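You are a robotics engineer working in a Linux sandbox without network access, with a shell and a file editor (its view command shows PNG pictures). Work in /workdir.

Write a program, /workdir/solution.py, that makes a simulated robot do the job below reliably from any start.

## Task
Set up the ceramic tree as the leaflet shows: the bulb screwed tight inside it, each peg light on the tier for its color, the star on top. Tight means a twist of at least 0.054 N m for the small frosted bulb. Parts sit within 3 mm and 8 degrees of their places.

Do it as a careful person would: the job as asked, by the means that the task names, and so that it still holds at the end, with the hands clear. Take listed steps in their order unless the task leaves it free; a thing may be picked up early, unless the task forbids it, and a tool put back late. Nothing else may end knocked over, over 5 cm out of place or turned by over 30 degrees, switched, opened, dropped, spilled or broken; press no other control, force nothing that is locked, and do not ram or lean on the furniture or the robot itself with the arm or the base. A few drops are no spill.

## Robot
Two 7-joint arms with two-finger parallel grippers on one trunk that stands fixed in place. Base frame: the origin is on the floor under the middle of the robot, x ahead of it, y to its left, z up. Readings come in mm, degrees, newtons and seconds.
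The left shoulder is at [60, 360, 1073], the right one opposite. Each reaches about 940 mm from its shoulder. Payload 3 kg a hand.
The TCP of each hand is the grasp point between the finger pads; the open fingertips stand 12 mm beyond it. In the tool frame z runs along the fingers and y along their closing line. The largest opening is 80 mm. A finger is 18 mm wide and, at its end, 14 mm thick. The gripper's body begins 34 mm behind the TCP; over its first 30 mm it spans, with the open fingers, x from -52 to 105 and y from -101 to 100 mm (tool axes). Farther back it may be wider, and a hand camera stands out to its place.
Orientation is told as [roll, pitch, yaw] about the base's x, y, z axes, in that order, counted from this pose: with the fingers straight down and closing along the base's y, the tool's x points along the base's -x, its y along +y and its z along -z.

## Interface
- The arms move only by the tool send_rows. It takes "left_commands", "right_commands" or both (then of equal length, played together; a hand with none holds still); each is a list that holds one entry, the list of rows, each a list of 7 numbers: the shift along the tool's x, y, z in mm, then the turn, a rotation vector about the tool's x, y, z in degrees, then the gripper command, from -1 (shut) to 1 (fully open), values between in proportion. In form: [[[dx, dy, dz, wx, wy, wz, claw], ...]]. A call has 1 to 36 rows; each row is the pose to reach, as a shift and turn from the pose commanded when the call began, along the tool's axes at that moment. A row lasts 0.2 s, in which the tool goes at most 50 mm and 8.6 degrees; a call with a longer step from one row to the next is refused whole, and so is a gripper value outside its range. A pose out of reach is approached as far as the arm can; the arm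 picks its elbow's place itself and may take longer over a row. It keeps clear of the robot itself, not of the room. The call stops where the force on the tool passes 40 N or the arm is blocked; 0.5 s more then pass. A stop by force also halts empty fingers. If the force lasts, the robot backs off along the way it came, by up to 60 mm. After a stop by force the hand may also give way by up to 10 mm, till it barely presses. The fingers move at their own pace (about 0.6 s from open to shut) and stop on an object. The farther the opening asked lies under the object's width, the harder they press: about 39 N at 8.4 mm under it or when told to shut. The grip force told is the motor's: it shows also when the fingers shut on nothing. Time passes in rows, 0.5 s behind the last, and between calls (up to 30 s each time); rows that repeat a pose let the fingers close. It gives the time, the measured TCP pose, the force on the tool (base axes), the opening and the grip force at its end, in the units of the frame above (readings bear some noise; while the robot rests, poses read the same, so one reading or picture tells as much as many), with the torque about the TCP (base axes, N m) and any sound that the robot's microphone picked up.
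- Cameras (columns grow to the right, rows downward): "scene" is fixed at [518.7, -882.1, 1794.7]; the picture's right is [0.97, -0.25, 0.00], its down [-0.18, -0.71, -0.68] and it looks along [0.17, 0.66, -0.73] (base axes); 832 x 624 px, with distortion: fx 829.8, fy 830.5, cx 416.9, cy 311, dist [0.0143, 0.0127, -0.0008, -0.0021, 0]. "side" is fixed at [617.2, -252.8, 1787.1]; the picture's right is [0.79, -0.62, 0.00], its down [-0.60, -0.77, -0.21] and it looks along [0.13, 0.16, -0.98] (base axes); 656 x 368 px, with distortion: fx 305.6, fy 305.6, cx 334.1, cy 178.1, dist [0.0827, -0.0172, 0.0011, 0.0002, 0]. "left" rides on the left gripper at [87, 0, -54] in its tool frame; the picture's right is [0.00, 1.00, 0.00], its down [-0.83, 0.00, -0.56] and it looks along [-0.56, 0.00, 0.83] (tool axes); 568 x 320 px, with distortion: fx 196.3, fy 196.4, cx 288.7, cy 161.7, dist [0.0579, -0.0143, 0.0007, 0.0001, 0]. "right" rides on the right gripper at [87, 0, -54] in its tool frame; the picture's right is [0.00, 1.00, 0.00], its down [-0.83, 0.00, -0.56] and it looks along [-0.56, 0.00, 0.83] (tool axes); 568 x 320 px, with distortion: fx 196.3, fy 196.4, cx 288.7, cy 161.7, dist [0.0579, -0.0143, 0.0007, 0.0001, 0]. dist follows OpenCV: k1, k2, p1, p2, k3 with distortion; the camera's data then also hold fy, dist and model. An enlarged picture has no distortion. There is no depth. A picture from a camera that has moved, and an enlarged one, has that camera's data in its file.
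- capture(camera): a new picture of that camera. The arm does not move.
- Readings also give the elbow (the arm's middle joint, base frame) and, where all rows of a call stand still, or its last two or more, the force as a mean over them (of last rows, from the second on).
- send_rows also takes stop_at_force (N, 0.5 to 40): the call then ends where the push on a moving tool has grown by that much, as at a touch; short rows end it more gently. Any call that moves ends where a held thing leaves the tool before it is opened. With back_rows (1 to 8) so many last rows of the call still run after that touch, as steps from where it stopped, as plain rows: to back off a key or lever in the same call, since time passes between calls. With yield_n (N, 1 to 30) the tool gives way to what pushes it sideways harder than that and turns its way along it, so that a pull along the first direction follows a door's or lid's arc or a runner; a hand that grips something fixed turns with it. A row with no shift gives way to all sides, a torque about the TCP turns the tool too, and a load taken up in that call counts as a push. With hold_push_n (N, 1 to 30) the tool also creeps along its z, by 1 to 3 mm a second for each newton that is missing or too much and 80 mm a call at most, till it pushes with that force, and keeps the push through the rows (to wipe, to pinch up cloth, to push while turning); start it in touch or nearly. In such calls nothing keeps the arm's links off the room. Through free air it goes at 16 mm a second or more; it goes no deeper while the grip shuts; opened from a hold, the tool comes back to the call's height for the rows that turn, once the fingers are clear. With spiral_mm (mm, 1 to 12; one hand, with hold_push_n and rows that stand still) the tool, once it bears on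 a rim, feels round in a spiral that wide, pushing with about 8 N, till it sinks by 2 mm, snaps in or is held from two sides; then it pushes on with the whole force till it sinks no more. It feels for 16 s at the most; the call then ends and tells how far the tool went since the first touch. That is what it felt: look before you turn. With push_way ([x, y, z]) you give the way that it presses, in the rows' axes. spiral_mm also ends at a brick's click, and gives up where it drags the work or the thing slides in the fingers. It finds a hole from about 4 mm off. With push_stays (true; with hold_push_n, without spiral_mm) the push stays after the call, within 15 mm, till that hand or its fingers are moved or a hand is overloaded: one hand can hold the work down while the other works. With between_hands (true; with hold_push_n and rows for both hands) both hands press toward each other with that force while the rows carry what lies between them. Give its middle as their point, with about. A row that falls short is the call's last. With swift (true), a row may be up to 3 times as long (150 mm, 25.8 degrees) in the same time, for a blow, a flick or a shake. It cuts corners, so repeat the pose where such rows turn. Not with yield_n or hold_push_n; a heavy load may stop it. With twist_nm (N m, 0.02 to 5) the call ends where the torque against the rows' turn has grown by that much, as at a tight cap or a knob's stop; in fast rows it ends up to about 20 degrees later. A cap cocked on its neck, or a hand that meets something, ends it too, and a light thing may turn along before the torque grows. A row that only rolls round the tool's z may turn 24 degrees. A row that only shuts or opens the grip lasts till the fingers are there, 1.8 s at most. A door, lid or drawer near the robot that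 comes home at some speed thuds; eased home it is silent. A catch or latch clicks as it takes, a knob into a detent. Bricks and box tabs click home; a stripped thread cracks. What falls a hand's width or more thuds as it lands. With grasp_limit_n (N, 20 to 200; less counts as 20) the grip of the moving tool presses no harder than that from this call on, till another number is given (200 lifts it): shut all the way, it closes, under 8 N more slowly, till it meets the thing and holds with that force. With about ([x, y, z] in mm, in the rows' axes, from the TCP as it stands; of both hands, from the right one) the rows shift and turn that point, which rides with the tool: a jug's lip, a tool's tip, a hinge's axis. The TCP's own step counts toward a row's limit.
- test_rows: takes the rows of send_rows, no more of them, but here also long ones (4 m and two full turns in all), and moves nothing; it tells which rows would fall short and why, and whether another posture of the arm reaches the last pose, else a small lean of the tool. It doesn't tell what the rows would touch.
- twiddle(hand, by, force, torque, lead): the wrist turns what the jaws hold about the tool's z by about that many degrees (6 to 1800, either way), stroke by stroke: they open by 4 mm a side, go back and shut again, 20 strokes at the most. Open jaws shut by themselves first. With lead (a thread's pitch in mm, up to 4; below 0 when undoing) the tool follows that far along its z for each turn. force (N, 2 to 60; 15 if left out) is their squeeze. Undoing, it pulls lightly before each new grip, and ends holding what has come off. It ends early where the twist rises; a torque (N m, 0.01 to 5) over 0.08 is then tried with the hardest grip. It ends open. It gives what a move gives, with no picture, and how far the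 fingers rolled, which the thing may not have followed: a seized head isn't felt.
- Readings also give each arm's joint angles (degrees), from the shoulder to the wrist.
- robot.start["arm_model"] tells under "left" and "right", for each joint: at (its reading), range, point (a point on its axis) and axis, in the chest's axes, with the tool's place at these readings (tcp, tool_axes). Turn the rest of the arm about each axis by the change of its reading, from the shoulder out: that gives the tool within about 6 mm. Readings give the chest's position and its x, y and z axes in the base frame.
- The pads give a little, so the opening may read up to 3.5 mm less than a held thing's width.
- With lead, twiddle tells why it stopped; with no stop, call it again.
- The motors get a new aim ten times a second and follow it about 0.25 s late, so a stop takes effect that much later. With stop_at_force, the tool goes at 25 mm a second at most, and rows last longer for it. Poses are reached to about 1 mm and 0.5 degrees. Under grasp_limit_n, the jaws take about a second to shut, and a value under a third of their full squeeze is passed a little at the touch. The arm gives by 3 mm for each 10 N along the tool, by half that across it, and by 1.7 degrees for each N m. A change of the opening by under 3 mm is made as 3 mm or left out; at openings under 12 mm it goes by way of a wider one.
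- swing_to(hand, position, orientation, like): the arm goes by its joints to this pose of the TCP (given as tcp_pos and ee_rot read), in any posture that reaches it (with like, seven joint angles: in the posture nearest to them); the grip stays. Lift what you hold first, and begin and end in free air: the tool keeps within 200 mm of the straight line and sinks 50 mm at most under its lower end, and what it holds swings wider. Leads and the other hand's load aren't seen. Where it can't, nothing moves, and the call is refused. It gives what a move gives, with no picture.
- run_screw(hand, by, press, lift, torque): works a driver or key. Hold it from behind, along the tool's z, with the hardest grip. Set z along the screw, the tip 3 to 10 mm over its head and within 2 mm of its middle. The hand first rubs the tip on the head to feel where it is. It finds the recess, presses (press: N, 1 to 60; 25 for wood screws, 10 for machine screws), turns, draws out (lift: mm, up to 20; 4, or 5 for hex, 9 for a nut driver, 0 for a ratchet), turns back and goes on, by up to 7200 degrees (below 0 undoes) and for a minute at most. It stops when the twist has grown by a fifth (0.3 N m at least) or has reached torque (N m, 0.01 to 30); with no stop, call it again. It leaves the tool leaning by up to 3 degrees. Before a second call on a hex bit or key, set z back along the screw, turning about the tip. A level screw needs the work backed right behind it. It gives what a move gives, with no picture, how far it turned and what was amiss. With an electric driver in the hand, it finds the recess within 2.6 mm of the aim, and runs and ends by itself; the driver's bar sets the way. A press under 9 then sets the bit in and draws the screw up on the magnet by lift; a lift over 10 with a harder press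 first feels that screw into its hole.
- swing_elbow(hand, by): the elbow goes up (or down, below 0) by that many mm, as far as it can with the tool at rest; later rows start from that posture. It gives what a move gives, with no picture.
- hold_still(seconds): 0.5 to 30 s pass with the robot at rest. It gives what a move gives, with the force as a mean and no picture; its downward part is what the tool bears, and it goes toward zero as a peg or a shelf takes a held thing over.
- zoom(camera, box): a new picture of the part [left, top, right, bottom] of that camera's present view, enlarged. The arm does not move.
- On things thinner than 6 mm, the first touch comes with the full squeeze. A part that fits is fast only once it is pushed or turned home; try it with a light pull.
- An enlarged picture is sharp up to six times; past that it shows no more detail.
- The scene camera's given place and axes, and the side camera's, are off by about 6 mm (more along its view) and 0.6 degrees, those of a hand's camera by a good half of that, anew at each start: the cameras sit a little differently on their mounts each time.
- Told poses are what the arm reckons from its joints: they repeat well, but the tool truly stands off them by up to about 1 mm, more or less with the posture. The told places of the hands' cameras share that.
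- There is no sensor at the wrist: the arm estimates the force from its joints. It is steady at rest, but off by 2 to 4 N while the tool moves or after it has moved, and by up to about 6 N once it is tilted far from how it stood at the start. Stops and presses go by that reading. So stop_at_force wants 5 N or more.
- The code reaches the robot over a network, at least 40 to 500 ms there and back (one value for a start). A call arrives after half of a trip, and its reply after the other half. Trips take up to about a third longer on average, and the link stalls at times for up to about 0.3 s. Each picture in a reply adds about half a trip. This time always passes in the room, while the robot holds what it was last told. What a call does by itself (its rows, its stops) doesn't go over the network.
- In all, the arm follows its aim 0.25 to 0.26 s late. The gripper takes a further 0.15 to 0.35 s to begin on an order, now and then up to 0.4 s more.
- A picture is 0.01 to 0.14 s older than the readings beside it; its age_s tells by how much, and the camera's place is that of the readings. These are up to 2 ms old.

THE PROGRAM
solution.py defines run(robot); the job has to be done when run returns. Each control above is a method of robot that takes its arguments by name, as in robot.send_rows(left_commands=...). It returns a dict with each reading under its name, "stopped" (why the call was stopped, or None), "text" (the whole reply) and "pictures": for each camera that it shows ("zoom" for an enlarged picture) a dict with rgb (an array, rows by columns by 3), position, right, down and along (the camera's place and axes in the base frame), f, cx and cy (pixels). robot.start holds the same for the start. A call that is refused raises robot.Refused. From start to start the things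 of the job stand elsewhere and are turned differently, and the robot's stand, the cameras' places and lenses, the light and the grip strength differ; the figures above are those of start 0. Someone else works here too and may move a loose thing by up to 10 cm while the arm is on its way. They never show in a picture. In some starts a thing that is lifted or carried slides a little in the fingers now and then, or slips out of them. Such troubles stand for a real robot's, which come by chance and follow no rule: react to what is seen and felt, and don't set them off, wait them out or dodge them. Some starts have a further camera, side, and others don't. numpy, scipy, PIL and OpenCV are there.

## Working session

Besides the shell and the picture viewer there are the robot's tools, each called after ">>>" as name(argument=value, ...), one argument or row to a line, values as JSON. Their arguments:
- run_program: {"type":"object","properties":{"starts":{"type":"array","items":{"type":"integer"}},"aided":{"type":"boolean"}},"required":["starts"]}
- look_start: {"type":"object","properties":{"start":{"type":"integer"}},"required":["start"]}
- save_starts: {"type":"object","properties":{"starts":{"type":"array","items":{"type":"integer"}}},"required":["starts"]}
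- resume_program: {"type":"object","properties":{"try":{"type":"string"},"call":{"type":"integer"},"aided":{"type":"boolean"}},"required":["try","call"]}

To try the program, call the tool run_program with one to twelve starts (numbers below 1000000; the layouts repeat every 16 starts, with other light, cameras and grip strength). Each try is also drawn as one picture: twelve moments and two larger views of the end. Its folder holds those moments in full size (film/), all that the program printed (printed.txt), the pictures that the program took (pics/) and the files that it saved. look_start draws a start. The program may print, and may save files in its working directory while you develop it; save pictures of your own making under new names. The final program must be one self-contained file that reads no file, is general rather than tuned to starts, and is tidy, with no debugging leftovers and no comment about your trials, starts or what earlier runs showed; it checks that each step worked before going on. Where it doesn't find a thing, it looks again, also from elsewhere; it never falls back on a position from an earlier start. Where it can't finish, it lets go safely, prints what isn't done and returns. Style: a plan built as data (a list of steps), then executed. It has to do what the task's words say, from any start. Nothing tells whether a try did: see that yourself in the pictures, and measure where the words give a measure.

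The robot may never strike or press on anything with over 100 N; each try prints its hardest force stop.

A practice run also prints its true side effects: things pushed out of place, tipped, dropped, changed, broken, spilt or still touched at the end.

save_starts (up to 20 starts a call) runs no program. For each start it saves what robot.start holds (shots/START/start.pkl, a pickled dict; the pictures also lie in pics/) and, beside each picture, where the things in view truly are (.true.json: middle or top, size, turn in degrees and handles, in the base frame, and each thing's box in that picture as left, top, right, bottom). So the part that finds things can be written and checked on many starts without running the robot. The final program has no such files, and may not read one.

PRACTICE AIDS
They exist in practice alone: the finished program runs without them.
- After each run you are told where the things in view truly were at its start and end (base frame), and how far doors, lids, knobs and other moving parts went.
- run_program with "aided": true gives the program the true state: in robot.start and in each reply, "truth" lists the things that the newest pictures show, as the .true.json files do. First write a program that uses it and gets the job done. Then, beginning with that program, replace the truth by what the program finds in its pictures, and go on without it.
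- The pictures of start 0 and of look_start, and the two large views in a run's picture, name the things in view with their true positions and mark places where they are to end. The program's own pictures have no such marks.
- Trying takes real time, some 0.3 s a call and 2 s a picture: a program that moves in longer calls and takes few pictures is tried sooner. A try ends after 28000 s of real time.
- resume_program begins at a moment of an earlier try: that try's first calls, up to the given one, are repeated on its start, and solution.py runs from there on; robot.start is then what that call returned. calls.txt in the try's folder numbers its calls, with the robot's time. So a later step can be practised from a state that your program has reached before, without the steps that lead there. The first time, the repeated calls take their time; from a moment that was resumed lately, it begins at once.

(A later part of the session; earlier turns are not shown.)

```bash
cd /workdir && cat src/g_job.py
```

```text
# ------------------------------------------------------------------------------------------------ the job

# Where the left hand takes its overviews, as (x, y, z, pitch, yaw) from under its shoulder; the right one mirrors them.
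# Each further round is gone through only if the rounds before it did not show all parts.
OVERVIEWS = [
    [(540, -30, 27, 0, 0), (540, -250, 27, 0, 0), (670, -160, 7, 12, 0)],
    [(640, 80, 27, 0, -50), (660, -300, 17, -12, -35), (480, -140, 27, 8, 0)],
]
MOST_ACTS = 250
MOST_TROUBLES = 10      # in a row, with no part gained


class Job:
    def __init__(self, robot):
        self.hands = [Hand(robot, name) for name in ("left", "right")]
        self.scene = Scene(self.hands)
        self.site = None
        self.calibrated = self.surveyed = self.tight = self.inspected = False

    # .......................................................................................... getting about

    def travel(self, hand, tool):
        load = load_balls(hand.load.kind, hand.grasp) if hand.load else None
        if self.scene.ground is None:
            stops = [tool]
        else:
            stops = self.scene.space(hand.load).route(hand, hand.grip, hand.tool, tool, load)
        if stops is None:
            raise Trouble("there is no free way")
        hand.way_out = []
        hand.move(*stops, speed=HANDLING[hand.load.kind].speed if hand.load else 45)

    def go_home(self, hand):
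        if not hand.at_home():
            self.travel(hand, hand.home)
            hand.ease_posture()

    def make_way_for(self, hand):
        for other in self.hands:
            if other is not hand:
                self.go_home(other)

    # .......................................................................................... seeing

    def calibrate(self):
        """Raises both hands over everything and finds how their cameras sit."""
        for hand in self.hands:
            hand.opening = 50
            hand.move(shifted(hand.tool, max(hand.home[2, 3] - hand.tool[2, 3], 0) * UP), hand.home)
            hand.ease_posture()
        for hand in self.hands:
            for tool in self.overviews(hand, OVERVIEWS[0] + OVERVIEWS[1]):
                hand.move(tool)
                if hand.calibrate():
                    break
            self.go_home(hand)
        self.calibrated = True

    @staticmethod
    def overviews(hand, places):
        return [tool_frame(hand.shoulder + [x, y * hand.side, z], (0, pitch, yaw * hand.side))
                for x, y, z, pitch, yaw in places]

    def survey(self):
        """Finds all parts anew, and looks from more places while one is missing; a bulb may not show on the stand."""
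        views = []
        for places in OVERVIEWS:
            for hand in self.hands:
                self.make_way_for(hand)
                for tool in self.overviews(hand, places):
                    self.travel(hand, tool)
                    views.append(hand.zoom(WIDE_BOX))
            if self.identify(views):
                break
        if self.scene.ground is None:
            raise Trouble("the stand and the tree are not in sight")
        if not any(part.kind == "bulb" for part in self.scene.parts):
            self.scene.parts.append(Part("bulb", self.scene.seats("bulb")[1][0]))
        self.surveyed = True

    def identify(self, views):
        """Brings the scene up to date with the overviews, and tells whether they show all parts."""
        scene = self.scene
        stand = search_stand(views, np.arange(600, 900, 3) if scene.ground is None else scene.ground.height + np.arange(-3, 13, 3))
        if stand is None and scene.ground is None:
            return False
        table = stand.pose[2, 3] if scene.ground is None else scene.ground.height
        tree = search_tree(views, table + np.array([0, BOARD_LOW, TREE_SEAT]), [stand] if stand else [])
        if tree is None:
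            return False
        self.renew(stand, tree, table)
        for kind, count in COUNTS.items():
            missing = count - sum(part.kind == kind for part in scene.parts)
            scene.parts += search(kind, missing, views, scene.parts, table, (-6, 230 if scene.ground else 28))
        if scene.ground is None:
            lows = [part.lowest() for part in scene.parts if abs(part.lowest() - table) < 7]
            scene.ground = Ground(views, scene.parts, (table + np.median(lows)) / 2)
        scene.ground.follow_boards(views, scene.parts)
        scene.level(scene.ground.height)
        return len(scene.parts) == 2 + sum(COUNTS.values())

    def renew(self, stand, tree, table):
        """Takes over newly found poses of the stand and the tree, with all that is set into them, and forgets the rest."""
        scene = self.scene
        scene.parts = [part for part in scene.parts if part.base or part.kind not in COUNTS] or [stand, tree]
        old_stand, old_tree = scene.one("stand"), scene.one("tree")
        if scene.riders(old_tree) and abs(wrapped(yaw_of(tree.pose) - yaw_of(old_tree.pose))) > 90:
            tree.pose = tree.pose @ frame(yaw=180)
        old_tree.base = old_stand if abs(tree.pose[2, 3] - table - TREE_SEAT) < 4.5 else None
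        if old_tree.base:
            scene.set_pose(old_stand, shifted(old_stand.pose, (place_of(tree.pose) - place_of(old_stand.pose)) * [1, 1, 0]))
        elif stand:
            scene.set_pose(old_stand, stand.pose)
        scene.set_pose(old_tree, tree.pose)

    def locate(self, part, views, reach, play=2.0):
        """Corrects a part's pose from close views, and searches round it if they don't show it there."""
        parts, table = self.scene.parts, self.scene.ground.height
        pose, agreed = fit_resting(views, part, parts, table, play, reach)
        if agreed < 0.65 and (part.base is None or part.kind in BIG_PARTS):
            found = search_near(views, part, parts, table)
            other, more = fit_resting(views, part, parts, table, 2.0, 3.0, found) if found else (pose, 0)
            if more > agreed + 0.15:
                pose, agreed = other, more
        if agreed < 0.5:
            raise Trouble(f"the {part.kind} part is not where it was")
        self.scene.set_pose(part, pose)

    def check_load(self, hand, view):
        """Corrects how the held part lies in the fingers, if the picture tells that clearly."""
        part = Part(hand.load.kind, view.tool @ hand.grasp)
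        firm = (0.7, 0.5, 0.7, 0.5, 0.5, 1) if part.kind in BIG_PARTS else (1, 0.3, 1, 1, 1, 1)
        guesses = [Guess(part.pose, firm, 3.0), Guess(part.pose, (4, 0.5, 4, 2, 8, 2), 8.0, 0.12)]
        pose, agreed = fit_part([view], part, guesses, self.scene.riders(hand.load), held=True)
        if agreed > 0.5:
            hand.grasp = inv(view.tool) @ pose

    @staticmethod
    def look_at(hand, part, margin):
        pose = hand.tool @ hand.grasp if part is hand.load else part.pose
        return hand.look(carry(pose, part.shape.balls[:, :3]), margin)

    @staticmethod
    def look_at_seat(hand, seat):
        """A picture of the held part and of what lies round its seat."""
        held = Part(hand.load.kind, hand.tool @ hand.grasp)
        return hand.look(np.vstack([carry(seat, ring(*HANDLING[held.kind].sight, 6)), *held.hulls()]), 6)

    def look_round(self, part):
        """Close views of a small part from two sides."""
        views = []
        for hand, tool in self.scene.vantages(part):
            self.make_way_for(hand)
            self.travel(hand, tool)
            views.append(self.look_at(hand, part, 20))
        return views

    def unexamined(self):
        return [part for part in self.scene.loose(*COUNTS)
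                if not part.examined and (not part.upright or self.scene.seat_near(part) is not None)]

    def examine(self):
        """Finds out just how a loose part lies, or whether it is in its seat after all."""
        scene, part = self.scene, self.unexamined()[0]
        views, seat = self.look_round(part), scene.seat_near(part)
        with scene.supposing([] if seat is None else [(part, seat)]):
            seated = seat is not None and (not views or self.sits_well(views, part))
        if seated:
            part.pose, part.base = seat, scene.seats(part.kind)[0]
        elif views:
            self.locate(part, views, 5.0, 3.0)
        part.examined = True

    def peek(self, hand, part, tools):
        """Corrects a part's pose from the first of these tool poses at which there is room."""
        costs = self.scene.space().cost(hand, hand.grip, np.array(tools), [(0, 0)])
        self.travel(hand, tools[np.argmax(costs < costs.min() + 0.3)])
        self.locate(part, [self.look_at(hand, part, 8)], 5.0)

    # .......................................................................................... handling

    def reach_for(self, move):
        """Brings the open fingers round a part, looking twice on the way; gives up if the part is not as planned."""
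        hand, part, planned, views = move.hand, move.part, move.take, []
        mark = part.base if part.kind == "bulb" and part.base else part
        hand.grip, hand.opening = move.grip, move.grip.opening
        self.travel(hand, backed(planned, LOOKS[0]))
        for back, reach, speed in ((LOOKS[1], 5.0, 25), (0, 2.5, 10)):
            views.append(self.look_at(hand, mark, 8))
            self.locate(mark, views, reach)
            if max(apart(move.take, planned)) > 8:
                return False
            hand.move(backed(move.take, back), speed=speed, exact=not back)
        return True

    def pick(self, move):
        """Shuts the fingers on the part that they stand round, and lifts it."""
        hand, part, grip, scene = move.hand, move.part, move.grip, self.scene
        hand.set_fingers(0, grasp_limit_n=HANDLING[part.kind].force)
        if not grip.width - 3.5 < hand.width < grip.width + 3 + abs(grip.skew) / 8:
            raise Trouble(f"the fingers missed the {part.kind} part")
        if abs(part.lowest() - scene.ground.height) < 4.4 and part.upright:
            scene.level(0.7 * scene.ground.height + 0.3 * part.lowest())
        hand.load, hand.source = part, (hand.tool, part.pose)
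        hand.grasp = inv(hand.tool) @ part.pose if grip.direct else inv(move.spin @ grip.tool)
        hand.move(backed(hand.tool, rise=lift_of(move)), speed=10)

    def bring_over(self, hand, goal, hover):
        """Carries the held part to where its goal is in sight."""
        self.travel(hand, first_aim(goal @ inv(hand.grasp), hand.load.kind, hover))

    def hold_over(self, hand, goal, height, speed, lead_in=False, exact=False):
        """Brings the held part to this height above its goal."""
        over = backed(goal @ inv(hand.grasp), rise=height)
        if self.scene.space(hand.load).arm_gaps(hand, hand.grip, over[None])[0] < -3:
            raise Trouble(f"there is no room to set the {hand.load.kind} part down as it is held")
        way = [backed(over, *stop) for stop in LEAD_IN[::2] if lead_in and hand.load.kind not in BIG_PARTS]
        hand.move(*way[:1], over, speed=speed, exact=exact)
        if lead_in:
            hand.way_out = [over, *way]

    def set_down(self, hand, goal, hover):
        """Sets the held part on the table, or the tree on its stand."""
        self.bring_over(hand, goal, hover)
        if hand.load.kind in BIG_PARTS:
            self.check_load(hand, self.look_at(hand, hand.load, 8))
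        self.hold_over(hand, goal, hover, 20, lead_in=True, exact=True)
        self.hold_over(hand, goal, -0.3, 6 if hover > 20 else 3)
        if hand.miss(goal @ inv(hand.grasp)) > 4:
            raise Trouble(f"the {hand.load.kind} part did not go all the way down")
        self.let_go(hand, goal)

    def insert(self, hand, base, seat):
        """Aims the held part at its hole by sight, feels its way in, and lets it go; `seat` is in the base's frame."""
        hover, probe, drop = HANDLING[hand.load.kind].heights
        self.bring_over(hand, base.pose @ seat, hover)
        self.check_load(hand, self.look_at(hand, hand.load, 8))
        views = [self.look_at_seat(hand, base.pose @ seat)]
        self.locate(base, views, 4.0, 1.5)
        self.hold_over(hand, base.pose @ seat, hover, 20, lead_in=True)
        ahead = unit((place_of(hand.tool) - views[0].eye) * [1, 1, 0])
        for nudge in (0, -1.8, 1.8, -3.5, 3.5):
            view = self.look_at_seat(hand, base.pose @ seat)
            self.check_load(hand, view)
            self.locate(base, [*views, view], 2.5, 1.0)
            goal = shifted(base.pose @ seat, nudge * ahead)
            self.hold_over(hand, goal, hover, 10, exact=True)
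            self.hold_over(hand, goal, probe, 3)
            if self.height_over(hand, base, seat) < probe + 2.7:
                self.hold_over(hand, goal, drop, 3)
                self.let_go(hand, base.pose @ seat)
                return
            self.hold_over(hand, goal, hover, 5)
            views = []
        raise Trouble(f"the {hand.load.kind} part does not go into its hole")

    def height_over(self, hand, base, seat):
        """How far the held part is above its seat, though it may have slid and the base given way under it."""
        view = self.look_at_seat(hand, base.pose @ seat)
        held, base_pose = Part(hand.load.kind, view.tool @ hand.grasp), base.pose
        pose, _ = fit_part([view], held, [Guess(held.pose, (1, 0.3, 1, 1, 1, 1), 4.0)], held=True, sunk=True)
        if base.kind == "tree":
            base_pose, _ = fit_part([view], base, [Guess(base.pose, (1.5, 1.5, 1.5, 3, 3, 1), 4.0)], self.scene.parts)
        return (inv(base_pose @ seat) @ pose)[2, 3]

    def let_go(self, hand, pose):
        self.scene.set_pose(hand.load, pose)
        hand.load.examined, hand.load, hand.way_out = False, None, []
        hand.set_fingers(hand.grip.opening)
        hand.move(backed(hand.tool, RETREAT), speed=20)

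    def sits_well(self, views, part):
        """Whether the pictures show a part in its seat; the bulb may have been screwed in deeper."""
        lean = 0.6 if part.kind in BIG_PARTS else 3
        guesses = [Guess(shifted(part.pose, -sink * UP), (1, 1, 2, lean, lean, 2), 3.0)
                   for sink in ((0, 4, 8) if part.kind == "bulb" else (0,))]
        pose, agreed = fit_part(views, part, guesses, self.scene.parts, sunk=True)
        shift = Part(part.kind, pose).middle - part.middle
        return agreed > 0.5 and norm(shift[:2]) < 5.5 and shift[2] < 3.2 and tilt_of(inv(part.pose) @ pose) < 9

    def confirm(self, part):
        """Takes a closer look at a part that does not seem to be in its seat."""
        views = [] if part.kind in BIG_PARTS else self.look_round(part)
        if not (views and self.sits_well(views, part)):
            part.base = None
            raise Trouble(f"the {part.kind} part is not in its seat")

    def choose(self, moves):
        """The first of the moves that has a free way and that the arm can follow."""
        for move in moves[:8]:
            self.make_way_for(move.hand)
            way = self.scene.way(move)
            if way and move.hand.can_follow(way):
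                return move
        return None

    def transfer(self, moves):
        """Carries out the best of the moves, and tells whether there was one."""
        move = self.choose(moves)
        if move is None:
            return False
        hand, part = move.hand, move.part
        seat = inv(self.scene.footing(move.base)) @ move.goal @ inv(move.spin)
        if part.kind == "tree" and part.base is None:
            self.peek(hand, move.base, [backed(move.give, rise=rise) for rise in range(-100, 61, 40)])
        with hand.minding(move.take):
            if not self.reach_for(move):
                return True
            self.pick(move)
        with hand.minding(move.give):
            self.place(move, seat)
        return True

    def place(self, move, seat):
        """Sets the held part down at a pose that is given in its footing's frame, and sees how it rests."""
        hand, part, base = move.hand, move.part, move.base
        goal = self.scene.footing(base) @ seat
        if base and part.kind != "tree":
            self.insert(hand, base, seat)
        else:
            self.set_down(hand, frame(place_of(part.pose), yaw=yaw_of(goal)) if part.base else goal, move.hover)
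        part.base = base
        if part.upright:
            view = self.look_at(hand, part, 12 if base else 20)
            if base and not self.sits_well([view], part):
                self.confirm(part)
            if base is None or part.kind == "tree":
                self.locate(part, [view], 3.0)

    def park(self, part, avoid=()):
        return self.transfer(self.scene.parking_moves(part, self.site, avoid))

    def unblock(self, part, places, possible):
        """Parks a small part that keeps something from being possible, and tells whether it did."""
        if possible():
            return False
        small = [other for other in self.scene.loose("bulb", *PEG_COLOURS) if other is not part]
        small.sort(key=lambda other: min(norm(other.middle - place) for place in places))
        for count in range(1, min(len(small), 6) + 1):
            with self.scene.supposing(without=small[:count]):
                if not possible():
                    continue
            return any(self.park(other, places) for other in reversed(small[:count]))
        return False

    def recover(self):
        """Puts down what is held, frees the hands and has the table surveyed again."""
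        self.surveyed = self.inspected = False
        for hand in self.hands:
            if hand.load and hand.width > 3:
                self.put_back(hand)
            hand.load = None
            if not hand.at_home():
                with suppress(Trouble):
                    hand.set_fingers(max(hand.opening, hand.grip.opening))
                    if hand.tool[2, 3] < hand.home[2, 3] - 60:
                        hand.move(backed(hand.tool, 35), speed=15)

    def put_back(self, hand):
        """Sets the held part down gently at a free spot, or else where it came from."""
        places, rise = self.scene.resting_places(hand), 5 if hand.load.base else HANDLING[hand.load.kind].lift
        with suppress(Trouble):
            hand.move(*hand.way_out or [hand.tool], speed=6)
        for tool in places:
            with suppress(Trouble):
                if hand.miss(backed(tool, rise=rise)) > 25:
                    self.travel(hand, backed(tool, rise=rise))
                hand.move(backed(tool, rise=rise), speed=6)
                hand.feel_to(tool)
                return

    # .......................................................................................... the steps

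    def at_site(self):
        if self.site is None or self.mounted("tree"):
            return self.mounted("tree")
        return norm((self.site - place_of(self.scene.one("stand").pose))[:2]) < 15

    def mounted(self, kind):
        return sum(part.kind == kind and part.base is not None for part in self.scene.parts) == COUNTS.get(kind, 1)

    def bring_stand(self):
        """Clears a site within reach of both arms and sets the stand there."""
        scene, stand = self.scene, self.scene.one("stand")
        if self.site is None:
            self.site = scene.choose_site()
            return
        self.site[2] = scene.ground.height
        goals = frame(self.site) @ SPINS
        under = [part for part in scene.loose("bulb", *PEG_COLOURS)
                 if cdist(part.balls()[:, :2], self.site[None, :2]).min() < 80]
        if under:
            self.clear(under)
        elif not (any(self.park(part) for part in self.stranded()) or self.transfer(scene.moves(stand, goals))
                  or self.unblock(stand, [stand.middle, self.site], lambda: scene.moves(stand, goals))):
            self.site = None
            raise Trouble("the stand can't be moved")

    def stranded(self):
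        """The pegs that could not be picked up any more once the tree stands at the site."""
        scene, pegs, stranded = self.scene, self.scene.loose(*PEG_COLOURS), []
        with scene.finished(self.site):
            for peg in pegs:
                with scene.supposing(without=[other for other in pegs if other is not peg]):
                    if not scene.ready(peg):
                        stranded.append(peg)
        return stranded

    def clear(self, parts):
        """Parks one of these parts, or else one that is in their way."""
        scene = self.scene
        if not (any(self.park(part) for part in parts) or any(
                self.unblock(part, [part.middle], lambda: any(scene.holds(part, direct=False))) for part in parts)):
            raise Trouble(f"the {parts[0].kind} part can't be picked up")

    def mount(self, kind):
        """Sets one more part of this kind into its seat, or makes that possible; tight moves come last."""
        scene = self.scene
        base, _ = scene.seats(kind)
        parts = sorted(scene.loose(kind), key=lambda part: norm(part.middle - base.middle))
        if not parts:
            raise Trouble(f"no loose {kind} part is in sight")
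        for limit in (TIGHT, np.inf):
            if any(self.transfer(scene.seat_moves(part, limit)) for part in parts):
                return
            turned = scene.best_turn(parts, limit) if base.kind == "tree" else None
            if turned is not None and self.transfer(scene.moves(base, turned[None], base.base)):
                return
        if not any(self.unblock(part, [part.middle, base.middle], lambda: scene.seat_moves(part)) for part in parts):
            self.clear(parts)

    def mount_tree(self):
        if not any(self.park(part) for part in self.stranded()):
            self.mount("tree")

    def screw_bulb(self):
        """Runs the bulb in, then tightens it with a push that keeps the stand from turning along."""
        stand, bulb = self.scene.one("stand"), self.scene.one("bulb")
        moves = self.scene.screw_moves()
        if not moves:
            raise Trouble("there is no room to turn the bulb")
        hand = moves[0].hand
        self.make_way_for(hand)
        with hand.minding(moves[0].take):
            if not self.reach_for(moves[0]):
                return
            start, excess = moves[0].take, bulb.pose[2, 3] - stand.pose[2, 3] - BULB_HOME
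            left = min(excess + 1.5, BULB_LOOSE - BULB_HOME) / BULB_LEAD * 360
            for _ in range(3):
                if left > 100:
                    reply = hand.act("twiddle", hand=hand.name, by=float(left), force=12, lead=BULB_LEAD)
                    left -= abs(reply["fingers rolled"])
                    hand.move(shifted(start, (place_of(hand.tool) - place_of(start)) * UP), exact=True)
            tight = any(self.tighten(hand, backed(start, -excess)) > 1.3 * BULB_TWIST for _ in range(6))
            self.scene.set_pose(bulb, stand.pose @ frame(BULB_HOME * UP))
            hand.move(backed(hand.tool, LOOKS[0]), speed=25)
            self.locate(stand, [self.look_at(hand, stand, 15)], 4.0)
            if self.bulb_excess() > 3 or not tight:
                raise Trouble("the bulb is not tight yet")
        self.tight = True

    def bulb_excess(self):
        """How far the bulb stands out of the socket, as seen from the side."""
        stand, bulb = self.scene.one("stand"), self.scene.one("bulb")
        guesses = [Guess(shifted(bulb.pose, rise * UP), (1.5, 1.5, 2, 0, 0, 0), 3.0) for rise in (0, 4, 8)]
        pose, agreed = fit_part(self.look_round(bulb), bulb, guesses, self.scene.parts, sunk=True)
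        if agreed < 0.4:
            bulb.base = None
            raise Trouble("the bulb is not in the socket")
        bulb.pose = frame([*place_of(stand.pose)[:2], pose[2, 3]])
        return pose[2, 3] - self.scene.ground.height - BULB_HOME

    @staticmethod
    def tighten(hand, start):
        """Turns the bulb on, at most till the lightly shut fingers slip, and gives the twist that they had on it."""
        hand.move(start, exact=True)
        hand.set_fingers(0, grasp_limit_n=22)
        hand.send([hand.aim @ frame(yaw=turn) for turn in range(5, 121, 5)], hold_push_n=7)
        twist = hand.reading("ft_torque")[2]
        hand.set_fingers(SCREW_GRIP.opening)
        return twist - hand.reading("ft_torque")[2]

    def inspect(self):
        """Looks the finished tree over from both sides."""
        scene, views = self.scene, []
        tree = scene.one("tree")
        for hand in self.hands:
            self.make_way_for(hand)
            for x, y, yaw in ((-60, 0, 0), (0, 90, -70)):
                tool = tool_frame(place_of(tree.pose) + [x, y * hand.side, 320], (0, 0, yaw * hand.side))
                if np.isfinite(hand.strain(tool)):
                    self.travel(hand, tool)
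                    views.append(hand.look(np.vstack(hulls_of([tree, *scene.riders(tree)])), 10))
        doubtful = []
        for view in views:
            self.locate(tree, [view], 5.0)
            doubtful.append({part for part in scene.riders(tree) if not self.sits_well([view], part)})
        for part in set.intersection(*doubtful) if doubtful else ():
            self.confirm(part)
        self.inspected = True

    def hands_clear(self):
        return all(hand.at_home() for hand in self.hands)

    def clear_hands(self):
        for hand in self.hands:
            self.go_home(hand)

    def progress(self):
        return self.tight + sum(part.base is not None for part in self.scene.parts)


@dataclass
class Step:
    name: str
    done: callable
    act: callable
    asked: bool = True      # whether the task asks for it, or it only serves the other steps


def plan_for(job):
    """The steps in the leaflet's order.  Each act does one piece of its step, and the first step not done comes next."""
    def mounting(name, kind):
        return Step(name, lambda: job.mounted(kind), lambda: job.mount(kind))

    return [
        Step("calibrate the hand cameras", lambda: job.calibrated, job.calibrate, False),
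        Step("find the parts", lambda: job.surveyed, job.survey, False),
        Step("look closely at the parts that lie", lambda: not job.unexamined(), job.examine, False),
        Step("set the stand within reach", job.at_site, job.bring_stand, False),
        mounting("set the bulb into the socket", "bulb"),
        Step("screw the bulb tight", lambda: job.tight, job.screw_bulb),
        Step("set the tree on the stand", lambda: job.mounted("tree"), job.mount_tree),
        *[mounting(f"set the {colour} pegs into their tier", colour) for colour in PEG_COLOURS],
        mounting("set the star on top", "star"),
        Step("look the tree over", lambda: job.inspected, job.inspect),
        Step("take the hands away", job.hands_clear, job.clear_hands),
    ]


def run(robot):
    job = Job(robot)
    plan, progress, troubles = plan_for(job), 0, 0
    for _ in range(MOST_ACTS):
        step = next((step for step in plan if not step.done()), None)
        if step is None or troubles > MOST_TROUBLES:
            break
        try:
            step.act()
        except Trouble as trouble:
            print(f"Could not {step.name}: {trouble}.")
            troubles += 1
            job.recover()
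        if job.progress() > progress:
            progress, troubles = job.progress(), 0
    with suppress(Trouble):
        job.clear_hands()
    left = [step.name for step in plan if step.asked and not step.done()]
    print(f"Not done: {'; '.join(left)}." if left else "The tree is set up.")
```

```bash
cd /workdir && cat src/d_arms.py && cat dbg.py
```

```text
# ------------------------------------------------------------------------------------------------ arms

UPPER_ARM, FOREARM, WRIST_OFFSET, HAND_LENGTH = 326.6, 392.7, 88.0, 207.0
WIDE_BOX = [133, 34, 445, 210]      # the part of a hand's picture that shows the table but not the fingers
FINGER_BOX = [194, 196, 384, 303]   # the part that shows the fingers


class Trouble(Exception):
    """Something did not go as planned."""


def camera_of(picture):
    camera = frame(picture["position"])
    camera[:3, :3] = Rotation.from_matrix(np.transpose([picture[way] for way in ("right", "down", "along")])).as_matrix()
    return camera


class Hand:
    """One arm with its gripper and camera."""

    def __init__(self, robot, name):
        self.robot, self.name, self.side = robot, name, 1 if name == "left" else -1
        self.shoulder = np.add(robot.start["chest position"], robot.start["arm_model"][name]["point"][1])
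        self.home = tool_frame(self.shoulder + [430, 90 * self.side, 30])
        self.note(robot.start)
        self.aim = self.tool    # the pose that the arm holds to, which is what rows count from
        self.lens = robot.start["pictures"][name]
        self.told_mount = self.mount = inv(self.tool) @ camera_of(self.lens)
        self.gain = self.home_joints = None
        self.opening = min(self.width, 80.0)
        self.grip = Grip(np.eye(4), 0, air=50)
        self.load = self.grasp = self.source = None
        self.way_out, self.mishaps = [], []

    def note(self, reply):
        self.reply = reply
        self.tool = tool_frame(self.reading("tcp_pos"), self.reading("ee_rot"))
        self.width = float(self.reading("width"))

    def reading(self, name):
        return np.array(self.reply[f"{self.name}_{name}"], float)

    def call(self, control, **arguments):
        try:
            reply = getattr(self.robot, control)(**arguments)
        except self.robot.Refused as refusal:
            raise Trouble(f"{control} was refused: {refusal}") from refusal
        if "clock" in reply:
            self.note(reply)
        return reply

    def joints(self, tools):
        """Roughly where the wrist and the elbow are for these tool poses."""
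        along = axis_of(tools)
        flange = place_of(tools) - HAND_LENGTH * along - self.shoulder
        wrist = flange - WRIST_OFFSET * unit(flange - along * np.sum(flange * along, -1, keepdims=True))
        span, line = norm(wrist, axis=-1, keepdims=True), unit(wrist)
        run = (UPPER_ARM ** 2 - FOREARM ** 2 + span ** 2) / (2 * span)
        elbow = line * run + unit(UP - line * line[..., 2:]) * np.sqrt(np.maximum(UPPER_ARM ** 2 - run ** 2, 0))
        return self.shoulder + wrist, self.shoulder + elbow

    def middle_yaw(self, tools):
        """The yaw at which the last joint is in the middle of its range."""
        return bearing(place_of(tools) - self.shoulder) - 45 * self.side

    def roll(self, tools):
        return wrapped(bearing(-tools[..., :3, 0]) - self.middle_yaw(tools))

    def strain(self, tools):
        """How awkward these poses are for the arm: near 0 at ease, infinite out of reach."""
        wrist, elbow = self.joints(tools)
        span, roll = norm(wrist - self.shoulder, axis=-1), np.abs(self.roll(tools))
        forward = np.sum(axis_of(tools) * unit((wrist - self.shoulder) * [1, 1, 0]), axis=-1)
        bend = elevation(wrist - elbow) + np.degrees(np.arctan2(-axis_of(tools)[..., 2], forward)) - 12
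        cost = np.interp(span, [680, 704, 716], [0, 0.6, 2]) + (roll / 150) ** 4 + np.maximum(5 - bend, 0) / 50
        return np.where((span < 716) & (roll < 152) & (bend > -24), cost, np.inf)

    @contextmanager
    def minding(self, tool):
        """Remembers this tool pose if there is trouble."""
        try:
            yield
        except Trouble:
            self.mishaps.append(tool)
            raise

    def wariness(self, tools):
        """A cost for poses like those at which something went wrong before."""
        gaps = [apart(tools, mishap) for mishap in self.mishaps]
        return sum(1.2 * np.exp(-(shift / 25) ** 2 - (turn / 20) ** 2) for shift, turn in gaps)

    def path(self, stops, step, turn):
        """Poses on eased straight legs from the first stop through the others, at most `step` and `turn` apart."""
        stops = np.array(stops)
        values = np.c_[place_of(stops), orientation_of(stops)[:, :2], self.middle_yaw(stops) + self.roll(stops)]
        legs = []
        for start, end in zip(values, values[1:]):
            count = int(1.5 * max(norm(end[:3] - start[:3]) / step, norm(end[3:] - start[3:]) / turn)) + 1
            share = np.arange(1, count + 1)[:, None] / count
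            legs.append(start + (end - start) * share ** 2 * (3 - 2 * share))
        values = np.vstack(legs)
        poses = shifted(np.tile(np.eye(4), (len(values), 1, 1)), values[:, :3])
        poses[:, :3, :3] = Rotation.from_euler("xyz", values[:, 3:], degrees=True).as_matrix()
        return poses @ FINGERS_DOWN

    def rows(self, poses):
        relative = inv(self.aim) @ np.array(poses)
        turns = Rotation.from_matrix(relative[:, :3, :3]).as_rotvec(degrees=True)
        for before, turn in zip(turns, turns[1:]):
            if norm(turn - before) > 180:
                turn -= 360 * unit(turn)
        return np.c_[place_of(relative), turns, np.full(len(turns), self.opening / 40 - 1)]

    def act(self, control, **arguments):
        """Runs a control after which the arm holds to where it has come."""
        reply = self.call(control, **arguments)
        self.aim = self.tool
        return reply

    def send(self, poses, **options):
        """Sends poses as rows, and tells why the arm stopped if it did."""
        stopped = self.act("send_rows", **{f"{self.name}_commands": [self.rows(poses).tolist()]}, **options)["stopped"]
        if not (stopped or "hold_push_n" in options):
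            if self.force() > 7:
                self.aim = poses[-1]
            elif self.miss(poses[-1]) < 2.5:
                self.aim = blend(poses[-1], self.tool, 0.25)
        return stopped

    def can_follow(self, stops):
        poses = self.path([self.tool, *stops], 60, 25)
        rows = self.rows(poses)[np.unique(np.linspace(0, len(poses) - 1, 36).round().astype(int))]
        with suppress(Trouble):
            reply = self.call("test_rows", **{f"{self.name}_commands": [rows.tolist()]})
            return f"{self.name} hand would fall short" not in reply
        return True

    def force(self):
        return norm(self.reading("contact_force"))

    def miss(self, tool):
        return norm(place_of(self.tool) - place_of(tool))

    def at_home(self):
        return max(apart(self.tool, self.home)) < 13

    def move(self, *stops, speed=40.0, exact=False):
        """Goes through the stops at up to `speed` mm a row; if `exact`, it makes up for what it missed the last by."""
        poses = [*self.path([self.tool, *stops], speed, 8.0), stops[-1], stops[-1]]
        while poses:
            count = np.sum(np.cumsum(norm(self.rows(poses[:36])[:, 3:6], axis=1) > 170) == 0)
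            stopped = self.send(poses[:count])
            if self.load and (self.width < 3 or "left the tool" in (stopped or "")):
                kind, self.load = self.load.kind, None
                raise Trouble(f"the {kind} part slipped out of the fingers")
            if stopped or self.miss(poses[count - 1]) > 12 or self.force() > 22:
                raise Trouble(f"the {self.name} arm was held up")
            poses = poses[count:]
        if exact and self.miss(stops[-1]) > 1.1:
            self.aim = self.tool
            self.send([stops[-1]] * 2)

    def feel_to(self, tool):
        """Goes slowly to a pose, or till the tool touches something."""
        self.send(self.path([self.tool, tool], max(3, self.miss(tool) / 20), 8.0), stop_at_force=7)

    def set_fingers(self, opening, **options):
        self.opening = opening
        self.send([self.aim] * 4, **options)

    def ease_posture(self):
        """At home: brings the joints back to how they first stood there."""
        joints = self.reading("joint angles")
        if self.home_joints is None:
            self.home_joints = joints
        elif np.abs(joints - self.home_joints).max() > 15:
            self.act("swing_to", hand=self.name, position=place_of(self.home).tolist(), orientation=[0, 0, 0],
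                     like=self.home_joints.tolist())

    def zoom(self, box):
        picture = self.call("zoom", camera=self.name, box=[int(round(side)) for side in box])["pictures"]["zoom"]
        self.tool = camera_of(picture) @ inv(self.told_mount)
        if self.gain is None:
            self.gain = 1 / table_colour(picture["rgb"].astype(np.float32))
        load = Part(self.load.kind, self.tool @ self.grasp).hulls() if self.load else []
        return View(picture, self.tool @ self.mount, self.tool, self.gain, self.width, load)

    def look(self, points, margin):
        """An enlarged picture that shows these points and `margin` mm round them."""
        local = carry(inv(self.tool @ self.mount), points)
        scale = self.lens["f"] / np.maximum(local[:, 2:], 30)
        pixels = local[:, :2] * scale + [self.lens["cx"], self.lens["cy"]]
        low, high = (pixels - margin * scale).min(0), (pixels + margin * scale).max(0)
        size = np.array(self.lens["rgb"].shape[1::-1])
        half = size * np.clip(np.max((high - low) / size), 1 / 6, 1) / 2
        middle = np.clip((low + high) / 2, half, size - half)
        return self.zoom([*(middle - half), *(middle + half)])

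    def calibrate(self):
        """Finds how the camera truly sits on the gripper, and tells whether that worked."""
        if self.gain is None:
            self.zoom(WIDE_BOX)
        mount, agreed = true_mount(self.zoom(FINGER_BOX))
        if agreed > 0.6:
            self.mount = mount
        return agreed > 0.6


# ======== debugging harness
import pickle, time, traceback
np.set_printoptions(precision=1, suppress=True, linewidth=200)
_F = open("dbg.txt", "w"); _V = []; _S = dict(calls=0, truth=[], job=None, t0=time.time(), clock=0)
def _p(*a):
    print(f"[{_S['calls']:4d} {_S['clock']:6.1f}]", *a, file=_F); _F.flush()
def _kind(n):
    k = [c for c in ('red', 'yellow', 'blue', 'stand', 'star', 'bulb') if c in n]; return k[0] if k else 'tree'
_H = {'stand': 24, 'tree': 98.5, 'star': 29.5, 'bulb': 26.5}
def _err(kind, pose):
    c = carry(pose, _H.get(kind, 19.5) * UP)
    T = [t for t in _S['truth'] if _kind(t['name']) == kind]
    if not T: return ''
    t = min(T, key=lambda t: norm(c - t['centre']))
    return f"ERR {c - t['centre']} tilt {tilt_of(pose):.1f}/{t['tilt']}" + (f" yaw {yaw_of(pose):.1f}/{t['yaw']}" if kind in ('tree', 'star', 'stand') else '')
_W = {}
def _watch(T):
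    j = _S['job']
    for name in {t['name'] for t in T}:
        new = [np.array(t['centre'], float) for t in T if t['name'] == name]; old = _W.setdefault(name, []); n = COUNTS.get(_kind(name), 1)
        for c in new:
            if not any(norm(c - o) < 2.5 for o in old):
                gone = [k for k, o in enumerate(old) if not any(norm(o - x) < 2.5 for x in new)]
                if len(old) < n or not gone: old.append(c); continue
                k = min(gone, key=lambda k: norm(old[k] - c)); d = min(norm(c - place_of(h.tool)) for h in j.hands)
                if not any(h.load and (h.load.kind == _kind(name) or h.load.kind in BIG_PARTS) for h in j.hands) and norm(c - old[k]) > 4: _p('  WORLD', name, old[k], '->', c, 'tcp dist %.0f' % d)
                old[k] = c
_G = {}
def _slide(T):
    for h in _S['job'].hands:
        L = [t for t in T if h.load and _kind(t['name']) == h.load.kind]
        if not L:
            if not h.load: _G.pop(h.name, None)
            continue
        c = carry(h.tool @ h.grasp, _H.get(h.load.kind, 19.5) * UP); t = min(L, key=lambda t: norm(c - t['centre']))
        if norm(c - t['centre']) > 25: continue
        loc = carry(inv(h.tool), t['centre']); old = _G.get(h.name)
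        if old and old[0] is h.source and norm(loc - old[1]) > 2.5: _p('  SLIDE', h.load.kind, 'tool axes', loc - old[1], 'base', h.tool[:3, :3] @ (loc - old[1]), 'tilt', t['tilt'])
        _G[h.name] = (h.source, loc)
_call = Hand.call
def call(self, control, **a):
    _S['calls'] += 1
    r = _call(self, control, **a)
    _S['clock'] = r.get('clock', _S['clock'])
    if r.get('truth'): _S['truth'] = r['truth']; _watch(r['truth']); _slide(r['truth'])
    if control not in ('zoom', 'test_rows'):
        o = {k: v for k, v in a.items() if not k.endswith('commands')}
        _p('    ', control, self.name[0], place_of(self.tool), orientation_of(self.tool), 'w', self.width, 'F', self.reading('contact_force'), 'Tz', self.reading('ft_torque')[2], o or '', r.get('stopped') or '', [l for l in r['text'].split('\n') if 'sound' in l or 'heard' in l] or '')
    if control == 'twiddle': _p({k: v for k, v in r.items() if not k.startswith(('left', 'right', 'chest', 'text', 'truth'))})
    if control == 'test_rows' and any('short' in k for k in r): _p('   test_rows', r['text'][:300])
    return r
Hand.call = call
_zoom = Hand.zoom
def zoom(self, box):
    v = _zoom(self, box); v.n = _S['calls']; j = _S['job']; P = j.scene.parts
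    _V.append(dict(n=v.n, hand=self.name, camera=v.camera, tool=v.tool, gain=self.gain, opening=v.opening, load=v.load, truth=_S['truth'], grasp=self.grasp if self.load else None,
                   held=P.index(self.load) if self.load in P else None, parts=[(p.kind, p.pose, P.index(p.base) if p.base else None) for p in P]))
    return v
Hand.zoom = zoom
_fit = fit_part
def fit_part(views, part, *a, **k):
    pose, q = _fit(views, part, *a, **k)
    who = [f.name for f in traceback.extract_stack(limit=4)[:-1] if f.name != 'fit_resting'][-1]
    if not who.startswith('search'):
        d = inv(part.pose) @ pose
        _p('  fit', who, part.kind, [v.n for v in views], 'q %.2f' % q, 'moved', Part(part.kind, pose).middle - part.middle, 'turn', Rotation.from_matrix(pose[:3, :3] @ part.pose[:3, :3].T).as_rotvec(degrees=True), _err(part.kind, pose))
    return pose, q
_pick = Job.reach_for
def pick(self, m):
    T = m.take; G = m.goal @ m.grip.tool
    _p('MOVE', m.hand.name, m.part.kind, 'seat' if m.base else 'park', 'up' if m.part.upright else 'lying', place_of(T), orientation_of(T), '->', place_of(G), orientation_of(G), 'cost %.2f' % m.cost, 'skew', m.grip.skew, 'w', m.grip.width)
    r = _pick(self, m)
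    if not r: _p('REPLAN')
    return r
Job.reach_for = pick
_move = Hand.move
def move(self, *stops, **k):
    _move(self, *stops, **k)
    if self.miss(stops[-1]) > 1.0: _p('      miss', place_of(self.tool) - place_of(stops[-1]))
Hand.move = move
def _logged(name):
    f = getattr(Job, name)
    def g(*a):
        r = f(*a[1:]) if name == 'tighten' else f(*a); _p('  ', name.upper(), '%.3f' % r); return r
    setattr(Job, name, g)
_logged('height_over'); _logged('tighten'); _logged('bulb_excess')
_id = Job.identify
def identify(self, views):
    t = time.time(); r = _id(self, views)
    _p('IDENTIFY', r, len(self.scene.parts), 'table', self.scene.ground and self.scene.ground.height, '%.0fs' % (time.time() - t))
    g = self.scene.ground
    if g: _p('      boards', [(place_of(b.pose)[:2], round(yaw_of(b.pose)), b.half) for b in g.boards])
    if r and 'first' not in _S: _S['first'] = ([(p.kind, p.pose) for p in self.scene.parts], {**g.__dict__, 'boards': [dict(b.__dict__) for b in g.boards]})
    for p in self.scene.parts: _p('     ', p.kind, p.middle, 'tilt %.0f' % tilt_of(p.pose), 'on ' + p.base.kind if p.base else '')
    return r
Job.identify = identify
_rec = Job.recover
def recover(self):
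    _p('TROUBLE', ' | '.join(f'{f.name}:{f.lineno}' for f in traceback.extract_tb(__import__('sys').exc_info()[2])), __import__('sys').exc_info()[1]); _rec(self)
Job.recover = recover
_init = Job.__init__
def init(self, robot):
    _S['job'] = self; _init(self, robot)
Job.__init__ = init
_run = run
def run(robot):
    try: _run(robot)
    except Exception: _p(traceback.format_exc()); print(traceback.format_exc()[-900:])
    finally:
        j = _S['job']; g = j.scene.ground
        pickle.dump(dict(views=_V, ground=g and {**g.__dict__, 'boards': [b.__dict__ for b in g.boards]}, first=_S.get('first'), mounts={h.name: (h.told_mount, h.mount) for h in j.hands}), open('dbg.pkl', 'wb'))
        _p('END real %.0fs cpu %.0fs' % (time.time() - _S['t0'], time.process_time()))
```

```bash
cd /workdir && cat src/e_plan.py && cat t43.py && cat lg.sh
```

```text
# ------------------------------------------------------------------------------------------------ grips

@dataclass(eq=False)
class Grip:
    """A way to hold a part: `tool` is the tool's pose in the part's frame."""
    tool: np.ndarray
    width: float
    handicap: float = 0.0
    direct: bool = True     # whether the part can go to its seat in this grip
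    skew: float = 0.0       # by how much the closing fingers turn a lying part
    air: float = 12.0

    @property
    def opening(self):
        return self.width + self.air + 0.4 * abs(self.skew)

    @property
    def approach(self):
        return swivelled(self.tool, self.skew)


def hold(lean, height, ahead=0.0, spin=0.0, flipped=False):
    """The fingers lean toward the part's axis, which passes `ahead` of the TCP; the camera is low unless flipped."""
    return frame(yaw=spin) @ tool_frame((-ahead, 0, height), (0, -lean, 0)) @ frame(yaw=180 * flipped)


def swivelled(tool, turn):
    """A hold on a lying part, turned about the vertical."""
    pivot = tool[2, 3] * UP
    return frame(pivot, roll=turn) @ shifted(tool, -pivot)


def hold_lying(lean, height, radius, flipped=False):
    """A hold in which the fingertips stay just over what the part lies on."""
    tip = 9.5 * np.sin(np.radians(lean)) + 6.5 * abs(np.cos(np.radians(lean))) + 2.5
    return hold(lean, height, tip + 1 - 0.87 * radius, flipped=flipped)


def standing_grips(width, height):
    """Grips on a standing round part; those that open less far, or that can only park it, come second."""
    holds = [(hold(lean, height, 5), handicap, True) for lean, handicap in ((26, 0), (31, 0.2), (20, 0.3))]
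    holds += [(hold(lean, height, min(lean, 5), flipped=True), 0.6 + lean / 100, False) for lean in (0, 25, 35, 41, 46)]
    return [Grip(tool, width, handicap + extra, direct, air=air)
            for tool, handicap, direct in holds for air, extra in ((12, 0), (7, 0.45))]


def lying_grips(radius, length, necks, leans):
    """Grips across a lying round part at its (height, width) necks, of which the first is the best, and end to end."""
    grips = [Grip(hold_lying(lean, necks[0][0], radius), necks[0][1], 0.8 + abs(lean - 53) / 60) for lean in leans]
    for lean, flipped in itertools.product((40, 50, 70, 90, 110, 130, 140), (False, True)):
        handicap = 1 + abs(lean - 90) / 100
        grips += [Grip(hold_lying(lean, height, radius, flipped), width, handicap + 0.7 * rank + abs(skew) / 15, False, skew, 10)
                  for rank, (height, width) in enumerate(necks) for skew in range(-60, 61, 15)]
        grips.append(Grip(swivelled(hold_lying(lean, length / 2, radius, flipped), 90), length, handicap + 0.9, False))
    return grips


@dataclass
class Handling:
    standing: list  # grips
    lying: list
    force: float
    lift: float     # how far it is raised before it is carried
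    heights: tuple  # how far above its seat it is aimed, is checked for having gone in, and is let go
    speed: float
    round: bool = True
    sight: tuple = (25, STEM)   # the radius and the height of a ring round its seat that must be in the picture

    def grips(self, upright, direct):
        grips = self.standing if upright else self.standing + self.lying
        return sorted((grip for grip in grips if grip.direct or not direct), key=lambda grip: grip.handicap)


PEG_HANDLING = Handling(standing_grips(11.6, 26.7), lying_grips(5.9, 39, [(21, 11.6)], (45, 53, 60)),
                        20, 46, (14.5, 6, 1.4), 30)
HANDLING = {
    **{colour: PEG_HANDLING for colour in PEG_COLOURS},
    "bulb": Handling(standing_grips(22, 33), lying_grips(11, 53, [(31, 22), (7, 11.4)], (40, 45, 53)),
                     20, 46, (11, 1.5, 0.3), 30, sight=(50, -20)),
    "star": Handling([Grip(hold(lean, 39, 0, spin, flipped), 8, lean / 80 + 0.2 * flipped, air=16)
                      for lean in (0, 15, 25) for spin in (0, 180) for flipped in (False, True)],
                     [Grip(hold(45, 44, 10.5, spin), 41, 1.0) for spin in (90, -90)], 20, 40, (15, 7, 1.5), 25, False),
    "stand": Handling([Grip(hold(lean, height, flipped=flipped), 22, lean / 100 + 0.1 * flipped)
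                       for lean, height in ((0, 48), (15, 49.5), (22, 50), (30, 50.2), (38, 50.2))
                       for flipped in (False, True)], [], 200, 12, (12, 0, 0), 18),
    "tree": Handling([Grip(hold(0, 197, spin=spin), 18, air=18) for spin in range(0, 360, 30)], [],
                     200, 12, (63, 4, 0), 16, False),
}
SCREW_GRIP = Grip(hold(0, 35), 22, air=14)


def equal_poses(part, levelled):
    """The poses that look like the part's; in the first, a round part's x axis points down."""
    if not HANDLING[part.kind].round:
        return part.pose[None]
    pose, middle = part.pose @ frame(yaw=bearing(-part.pose[2])), part.shape.middle * UP
    if levelled and abs(tilt_of(pose) - 90) < 21:
        pose = pose @ frame(middle, pitch=90 - tilt_of(pose)) @ frame(-middle)
    return pose @ SPINS


# ------------------------------------------------------------------------------------------------ free space

ROOMY = 12.0    # a gap that needs no care


def gripper_boxes(grip):
    """(corner, corner, rounding) of boxes that hold the gripper, with some air, while its fingers move."""
    inner, outer = grip.width / 2, grip.opening / 2
    boxes = [((-9, inner, -6), (9, outer + 15, 12), 2.5), ((-11, inner + 9, -34), (11, outer + 27, -6), 2.0)]
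    boxes += [(np.multiply(low, (1, -1, 1)), np.multiply(high, (1, -1, 1)), edge) for low, high, edge in boxes]
    return boxes + [((-23, -104, -62), (23, 104, -31), 8.0), ((-33, -105, -118), (33, 105, -56), 10.0),
                    ((-56, -16, -94), (-25, 16, -48), 3.0)]


WRIST_BALLS = np.array([(95, 0, -69, 27), (45, 0, -90, 14), (65, 0, -82, 14), (0, 0, -150, 60), (0, 0, -210, 70)], float)


class Space:
    """The room that is left between some parts, the ground and the far end of the work place."""

    def __init__(self, ground, parts):
        self.ground, boards = ground, ground.balls()
        self.balls = np.vstack([boards, *(part.balls() + [0, 0, 0, self.berth(part)] for part in parts)])
        self.index, self.first_part = cKDTree(self.balls[:, :3]), len(boards)

    def berth(self, part):
        """A peg that stands free topples at a touch, and is given more room."""
        return 1.5 * (part.kind in PEG_COLOURS and part.upright and part.lowest() < self.ground.height + 5)

    def room(self, points):
        """The level distance from the points to the nearest thing."""
        return np.min(cdist(points[:, :2], self.balls[:, :2]) - self.balls[:, 3], axis=1)

    def gaps(self, tools, centres, radii, half=np.zeros(3)):
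        """For each tool pose, the narrowest gap round its rounded boxes, which lie along the tool's axes.

        To come close to the table or a board does no harm, so gaps to these count up to 2 mm more.
        """
        count, flat = centres.shape[1], centres.reshape(-1, 3)
        pairs = cKDTree(flat).sparse_distance_matrix(self.index, norm(half) + radii.max() + 9 + ROOMY,
                                                     output_type="ndarray")
        owner, balls = pairs["i"] // count, self.balls[pairs["j"]]
        local = np.einsum("nk,nkj->nj", balls[:, :3] - flat[pairs["i"]], tools[owner, :3, :3])
        near = norm(np.maximum(np.abs(local) - half, 0), axis=1) - radii[pairs["i"] % count] - balls[:, 3]
        extent = (np.abs(tools[:, :3, :3]) @ half)[:, None] + radii[:, None]
        height = centres[..., 2] - extent[..., 2] - self.ground.height
        behind = self.ground.far_end + 0.45 * height - centres[..., 0] - extent[..., 0]
        gaps = np.minimum(height + 2 * height.clip(0, 1), behind).min(1).clip(max=ROOMY)
        np.minimum.at(gaps, owner, near + 2 * near.clip(0, 1) * (pairs["j"] < self.first_part))
        return gaps

    def ball_gaps(self, tools, balls):
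        return self.gaps(tools, carry(tools, balls[:, :3]), balls[:, 3])

    def arm_gaps(self, hand, grip, tools):
        wrist, elbow = hand.joints(tools)
        forearm = wrist[:, None] + unit(elbow - wrist)[:, None] * np.array([0, 70, 140, 210])[:, None]
        gaps = [self.gaps(tools, forearm, np.full(4, 75.0)), self.ball_gaps(tools, WRIST_BALLS)]
        for low, high, edge in gripper_boxes(grip):
            gaps.append(self.gaps(tools, carry(tools, [np.add(low, high) / 2]), np.array([edge]),
                                  np.abs(np.subtract(high, low)) / 2 - edge))
        return np.min(gaps, axis=0)

    def cost(self, hand, grip, tools, stops, load=None):
        """What it costs to pass the stops (back, rise, out) at each of these tool poses; `load` is held at the last."""
        paths = np.stack([backed(tools, *stop) for stop in stops], axis=1)
        cost = hand.strain(paths).max(1) + hand.wariness(tools)
        cost[(np.abs(tools[:, 2, 1]) > 0.14) | (tools[:, 2, 2] > -0.45)] = np.inf
        live = np.isfinite(cost)
        if live.any():
            gaps = self.arm_gaps(hand, grip, paths[live].reshape(-1, 4, 4)).reshape(-1, len(stops)).min(1)
            if load is not None:
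                gaps = np.minimum(gaps, self.ball_gaps(paths[live, -1], load) + 2)
            cost[live] += np.where(gaps > 0.3, (1 - gaps / ROOMY) ** 2 + 2 * np.exp(-gaps.clip(0) / 1.2), np.inf)
        return cost

    def route(self, hand, grip, start, end, load=None):
        """The stops of a short and low way between two tool poses that keeps clear of things; None if there is none."""
        low = min(start[2, 3], end[2, 3])
        for rise, pull in sorted(itertools.product((0, 20, 45, 80, 130, 190, 260, 330), (0, 60, 130, 200)),
                                 key=lambda option: option[0] + 1.5 * option[1]):
            vias = [shifted(tool, max(low + rise - tool[2, 3], 0) * UP
                            + pull * unit((hand.shoulder - place_of(tool)) * [1, 1, 0])) for tool in (start, end)]
            tools = np.vstack([start[None], hand.path([start, *vias, end], 12, 6)])
            wrong = ~np.isfinite(hand.strain(tools))
            if wrong[np.argmin(wrong):-1].any():
                continue
            gaps = self.arm_gaps(hand, grip, tools)
            if load is not None:
                gaps = np.minimum(gaps, self.ball_gaps(tools, load))
            need = [min(gaps[k], 4) - 1 + 0.15 * norm(place_of(tools) - place_of(tools[k]), axis=1) for k in (0, -1)]
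            if np.all(gaps >= np.min(need, axis=0).clip(max=9)):
                return [via for via, tool in zip(vias, (start, end)) if norm(via - tool) > 1] + [end]
        return None
import re,glob,sys,numpy as np
np.set_printoptions(precision=1,suppress=True,linewidth=190)
def vec(s,key): 
    m=re.search(key+r' \[([^\]]*)\]',s); return np.array(m.group(1).split(),float) if m else None
rows={}
for r in sorted(sum((glob.glob(f'runs/{a}*') for a in sys.argv[1:]),[])):
    cur=None
    for l in open(r+'/dbg.txt'):
        if 'MOVE' in l:
            cur=None
            if ' seat ' in l:
                V=[np.array(x.split(),float) for x in re.findall(r'\[([^\]]*)\]',l)[1:]]
                cur=dict(kind=l.split()[l.split().index('MOVE')+2],hand=l.split()[l.split().index('MOVE')+1],yaw=V[3][2],pitch=V[3][1],loads=[],base=[],n=l[1:5],lying='lying' in l,ho=[])
        elif cur and 'fit check_load' in l: cur['loads'].append((vec(l,'moved'),vec(l,'ERR')))
        elif cur and cur['loads'] and 'fit locate' in l: cur['base'].append((vec(l,'moved'),vec(l,'ERR')))
        elif cur and 'HEIGHT_OVER' in l: cur['ho'].append(float(l.split()[-1]))
        elif cur and 'fit sits_well' in l and len(cur['loads'])>1 and cur['loads'][1][1] is not None:
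            y=np.radians(cur['yaw']);A=np.array([[np.cos(y),np.sin(y),0],[-np.sin(y),np.cos(y),0],[0,0,1]])
            seat=vec(l,'ERR')-vec(l,'moved') if cur['kind']!='bulb' else cur['base'][1][1]
            held=cur['loads'][1][1];prior=cur['loads'][0][1]-cur['loads'][0][0];mv=cur['loads'][0][0]+cur['loads'][1][0]
            k=cur['kind'] if cur['kind'] in('bulb','star') else 'peg'
            rows.setdefault(k,[]).append(np.r_[A@(held-seat),A@mv,A@held,A@seat])
            if k!='peg' or '-v' in sys.argv or abs((A@(held-seat))[:2]).max()>1.7: print(r[5:],cur['n'],cur['hand'][0],cur['kind'],'L' if cur['lying'] else ' ',cur['pitch'],'rel',A@(held-seat),'inhand moved',A@mv,'held',A@held,'seat',A@seat,cur['ho'])
            cur=None
for k,v in rows.items(): v=np.array(v);print(k,len(v),'mean',v.mean(0),'\n     sd',v.std(0))
#!/bin/bash
awk -v a=$2 -v b=$3 '{n=substr($0,2,4)+0} n>=a&&n<=b' runs/$1*/dbg.txt | grep -v "^\[.*\]       [a-z]* \[.*tilt [0-9]* " | grep -v "      miss" | cut -c1-${W:-200}
```

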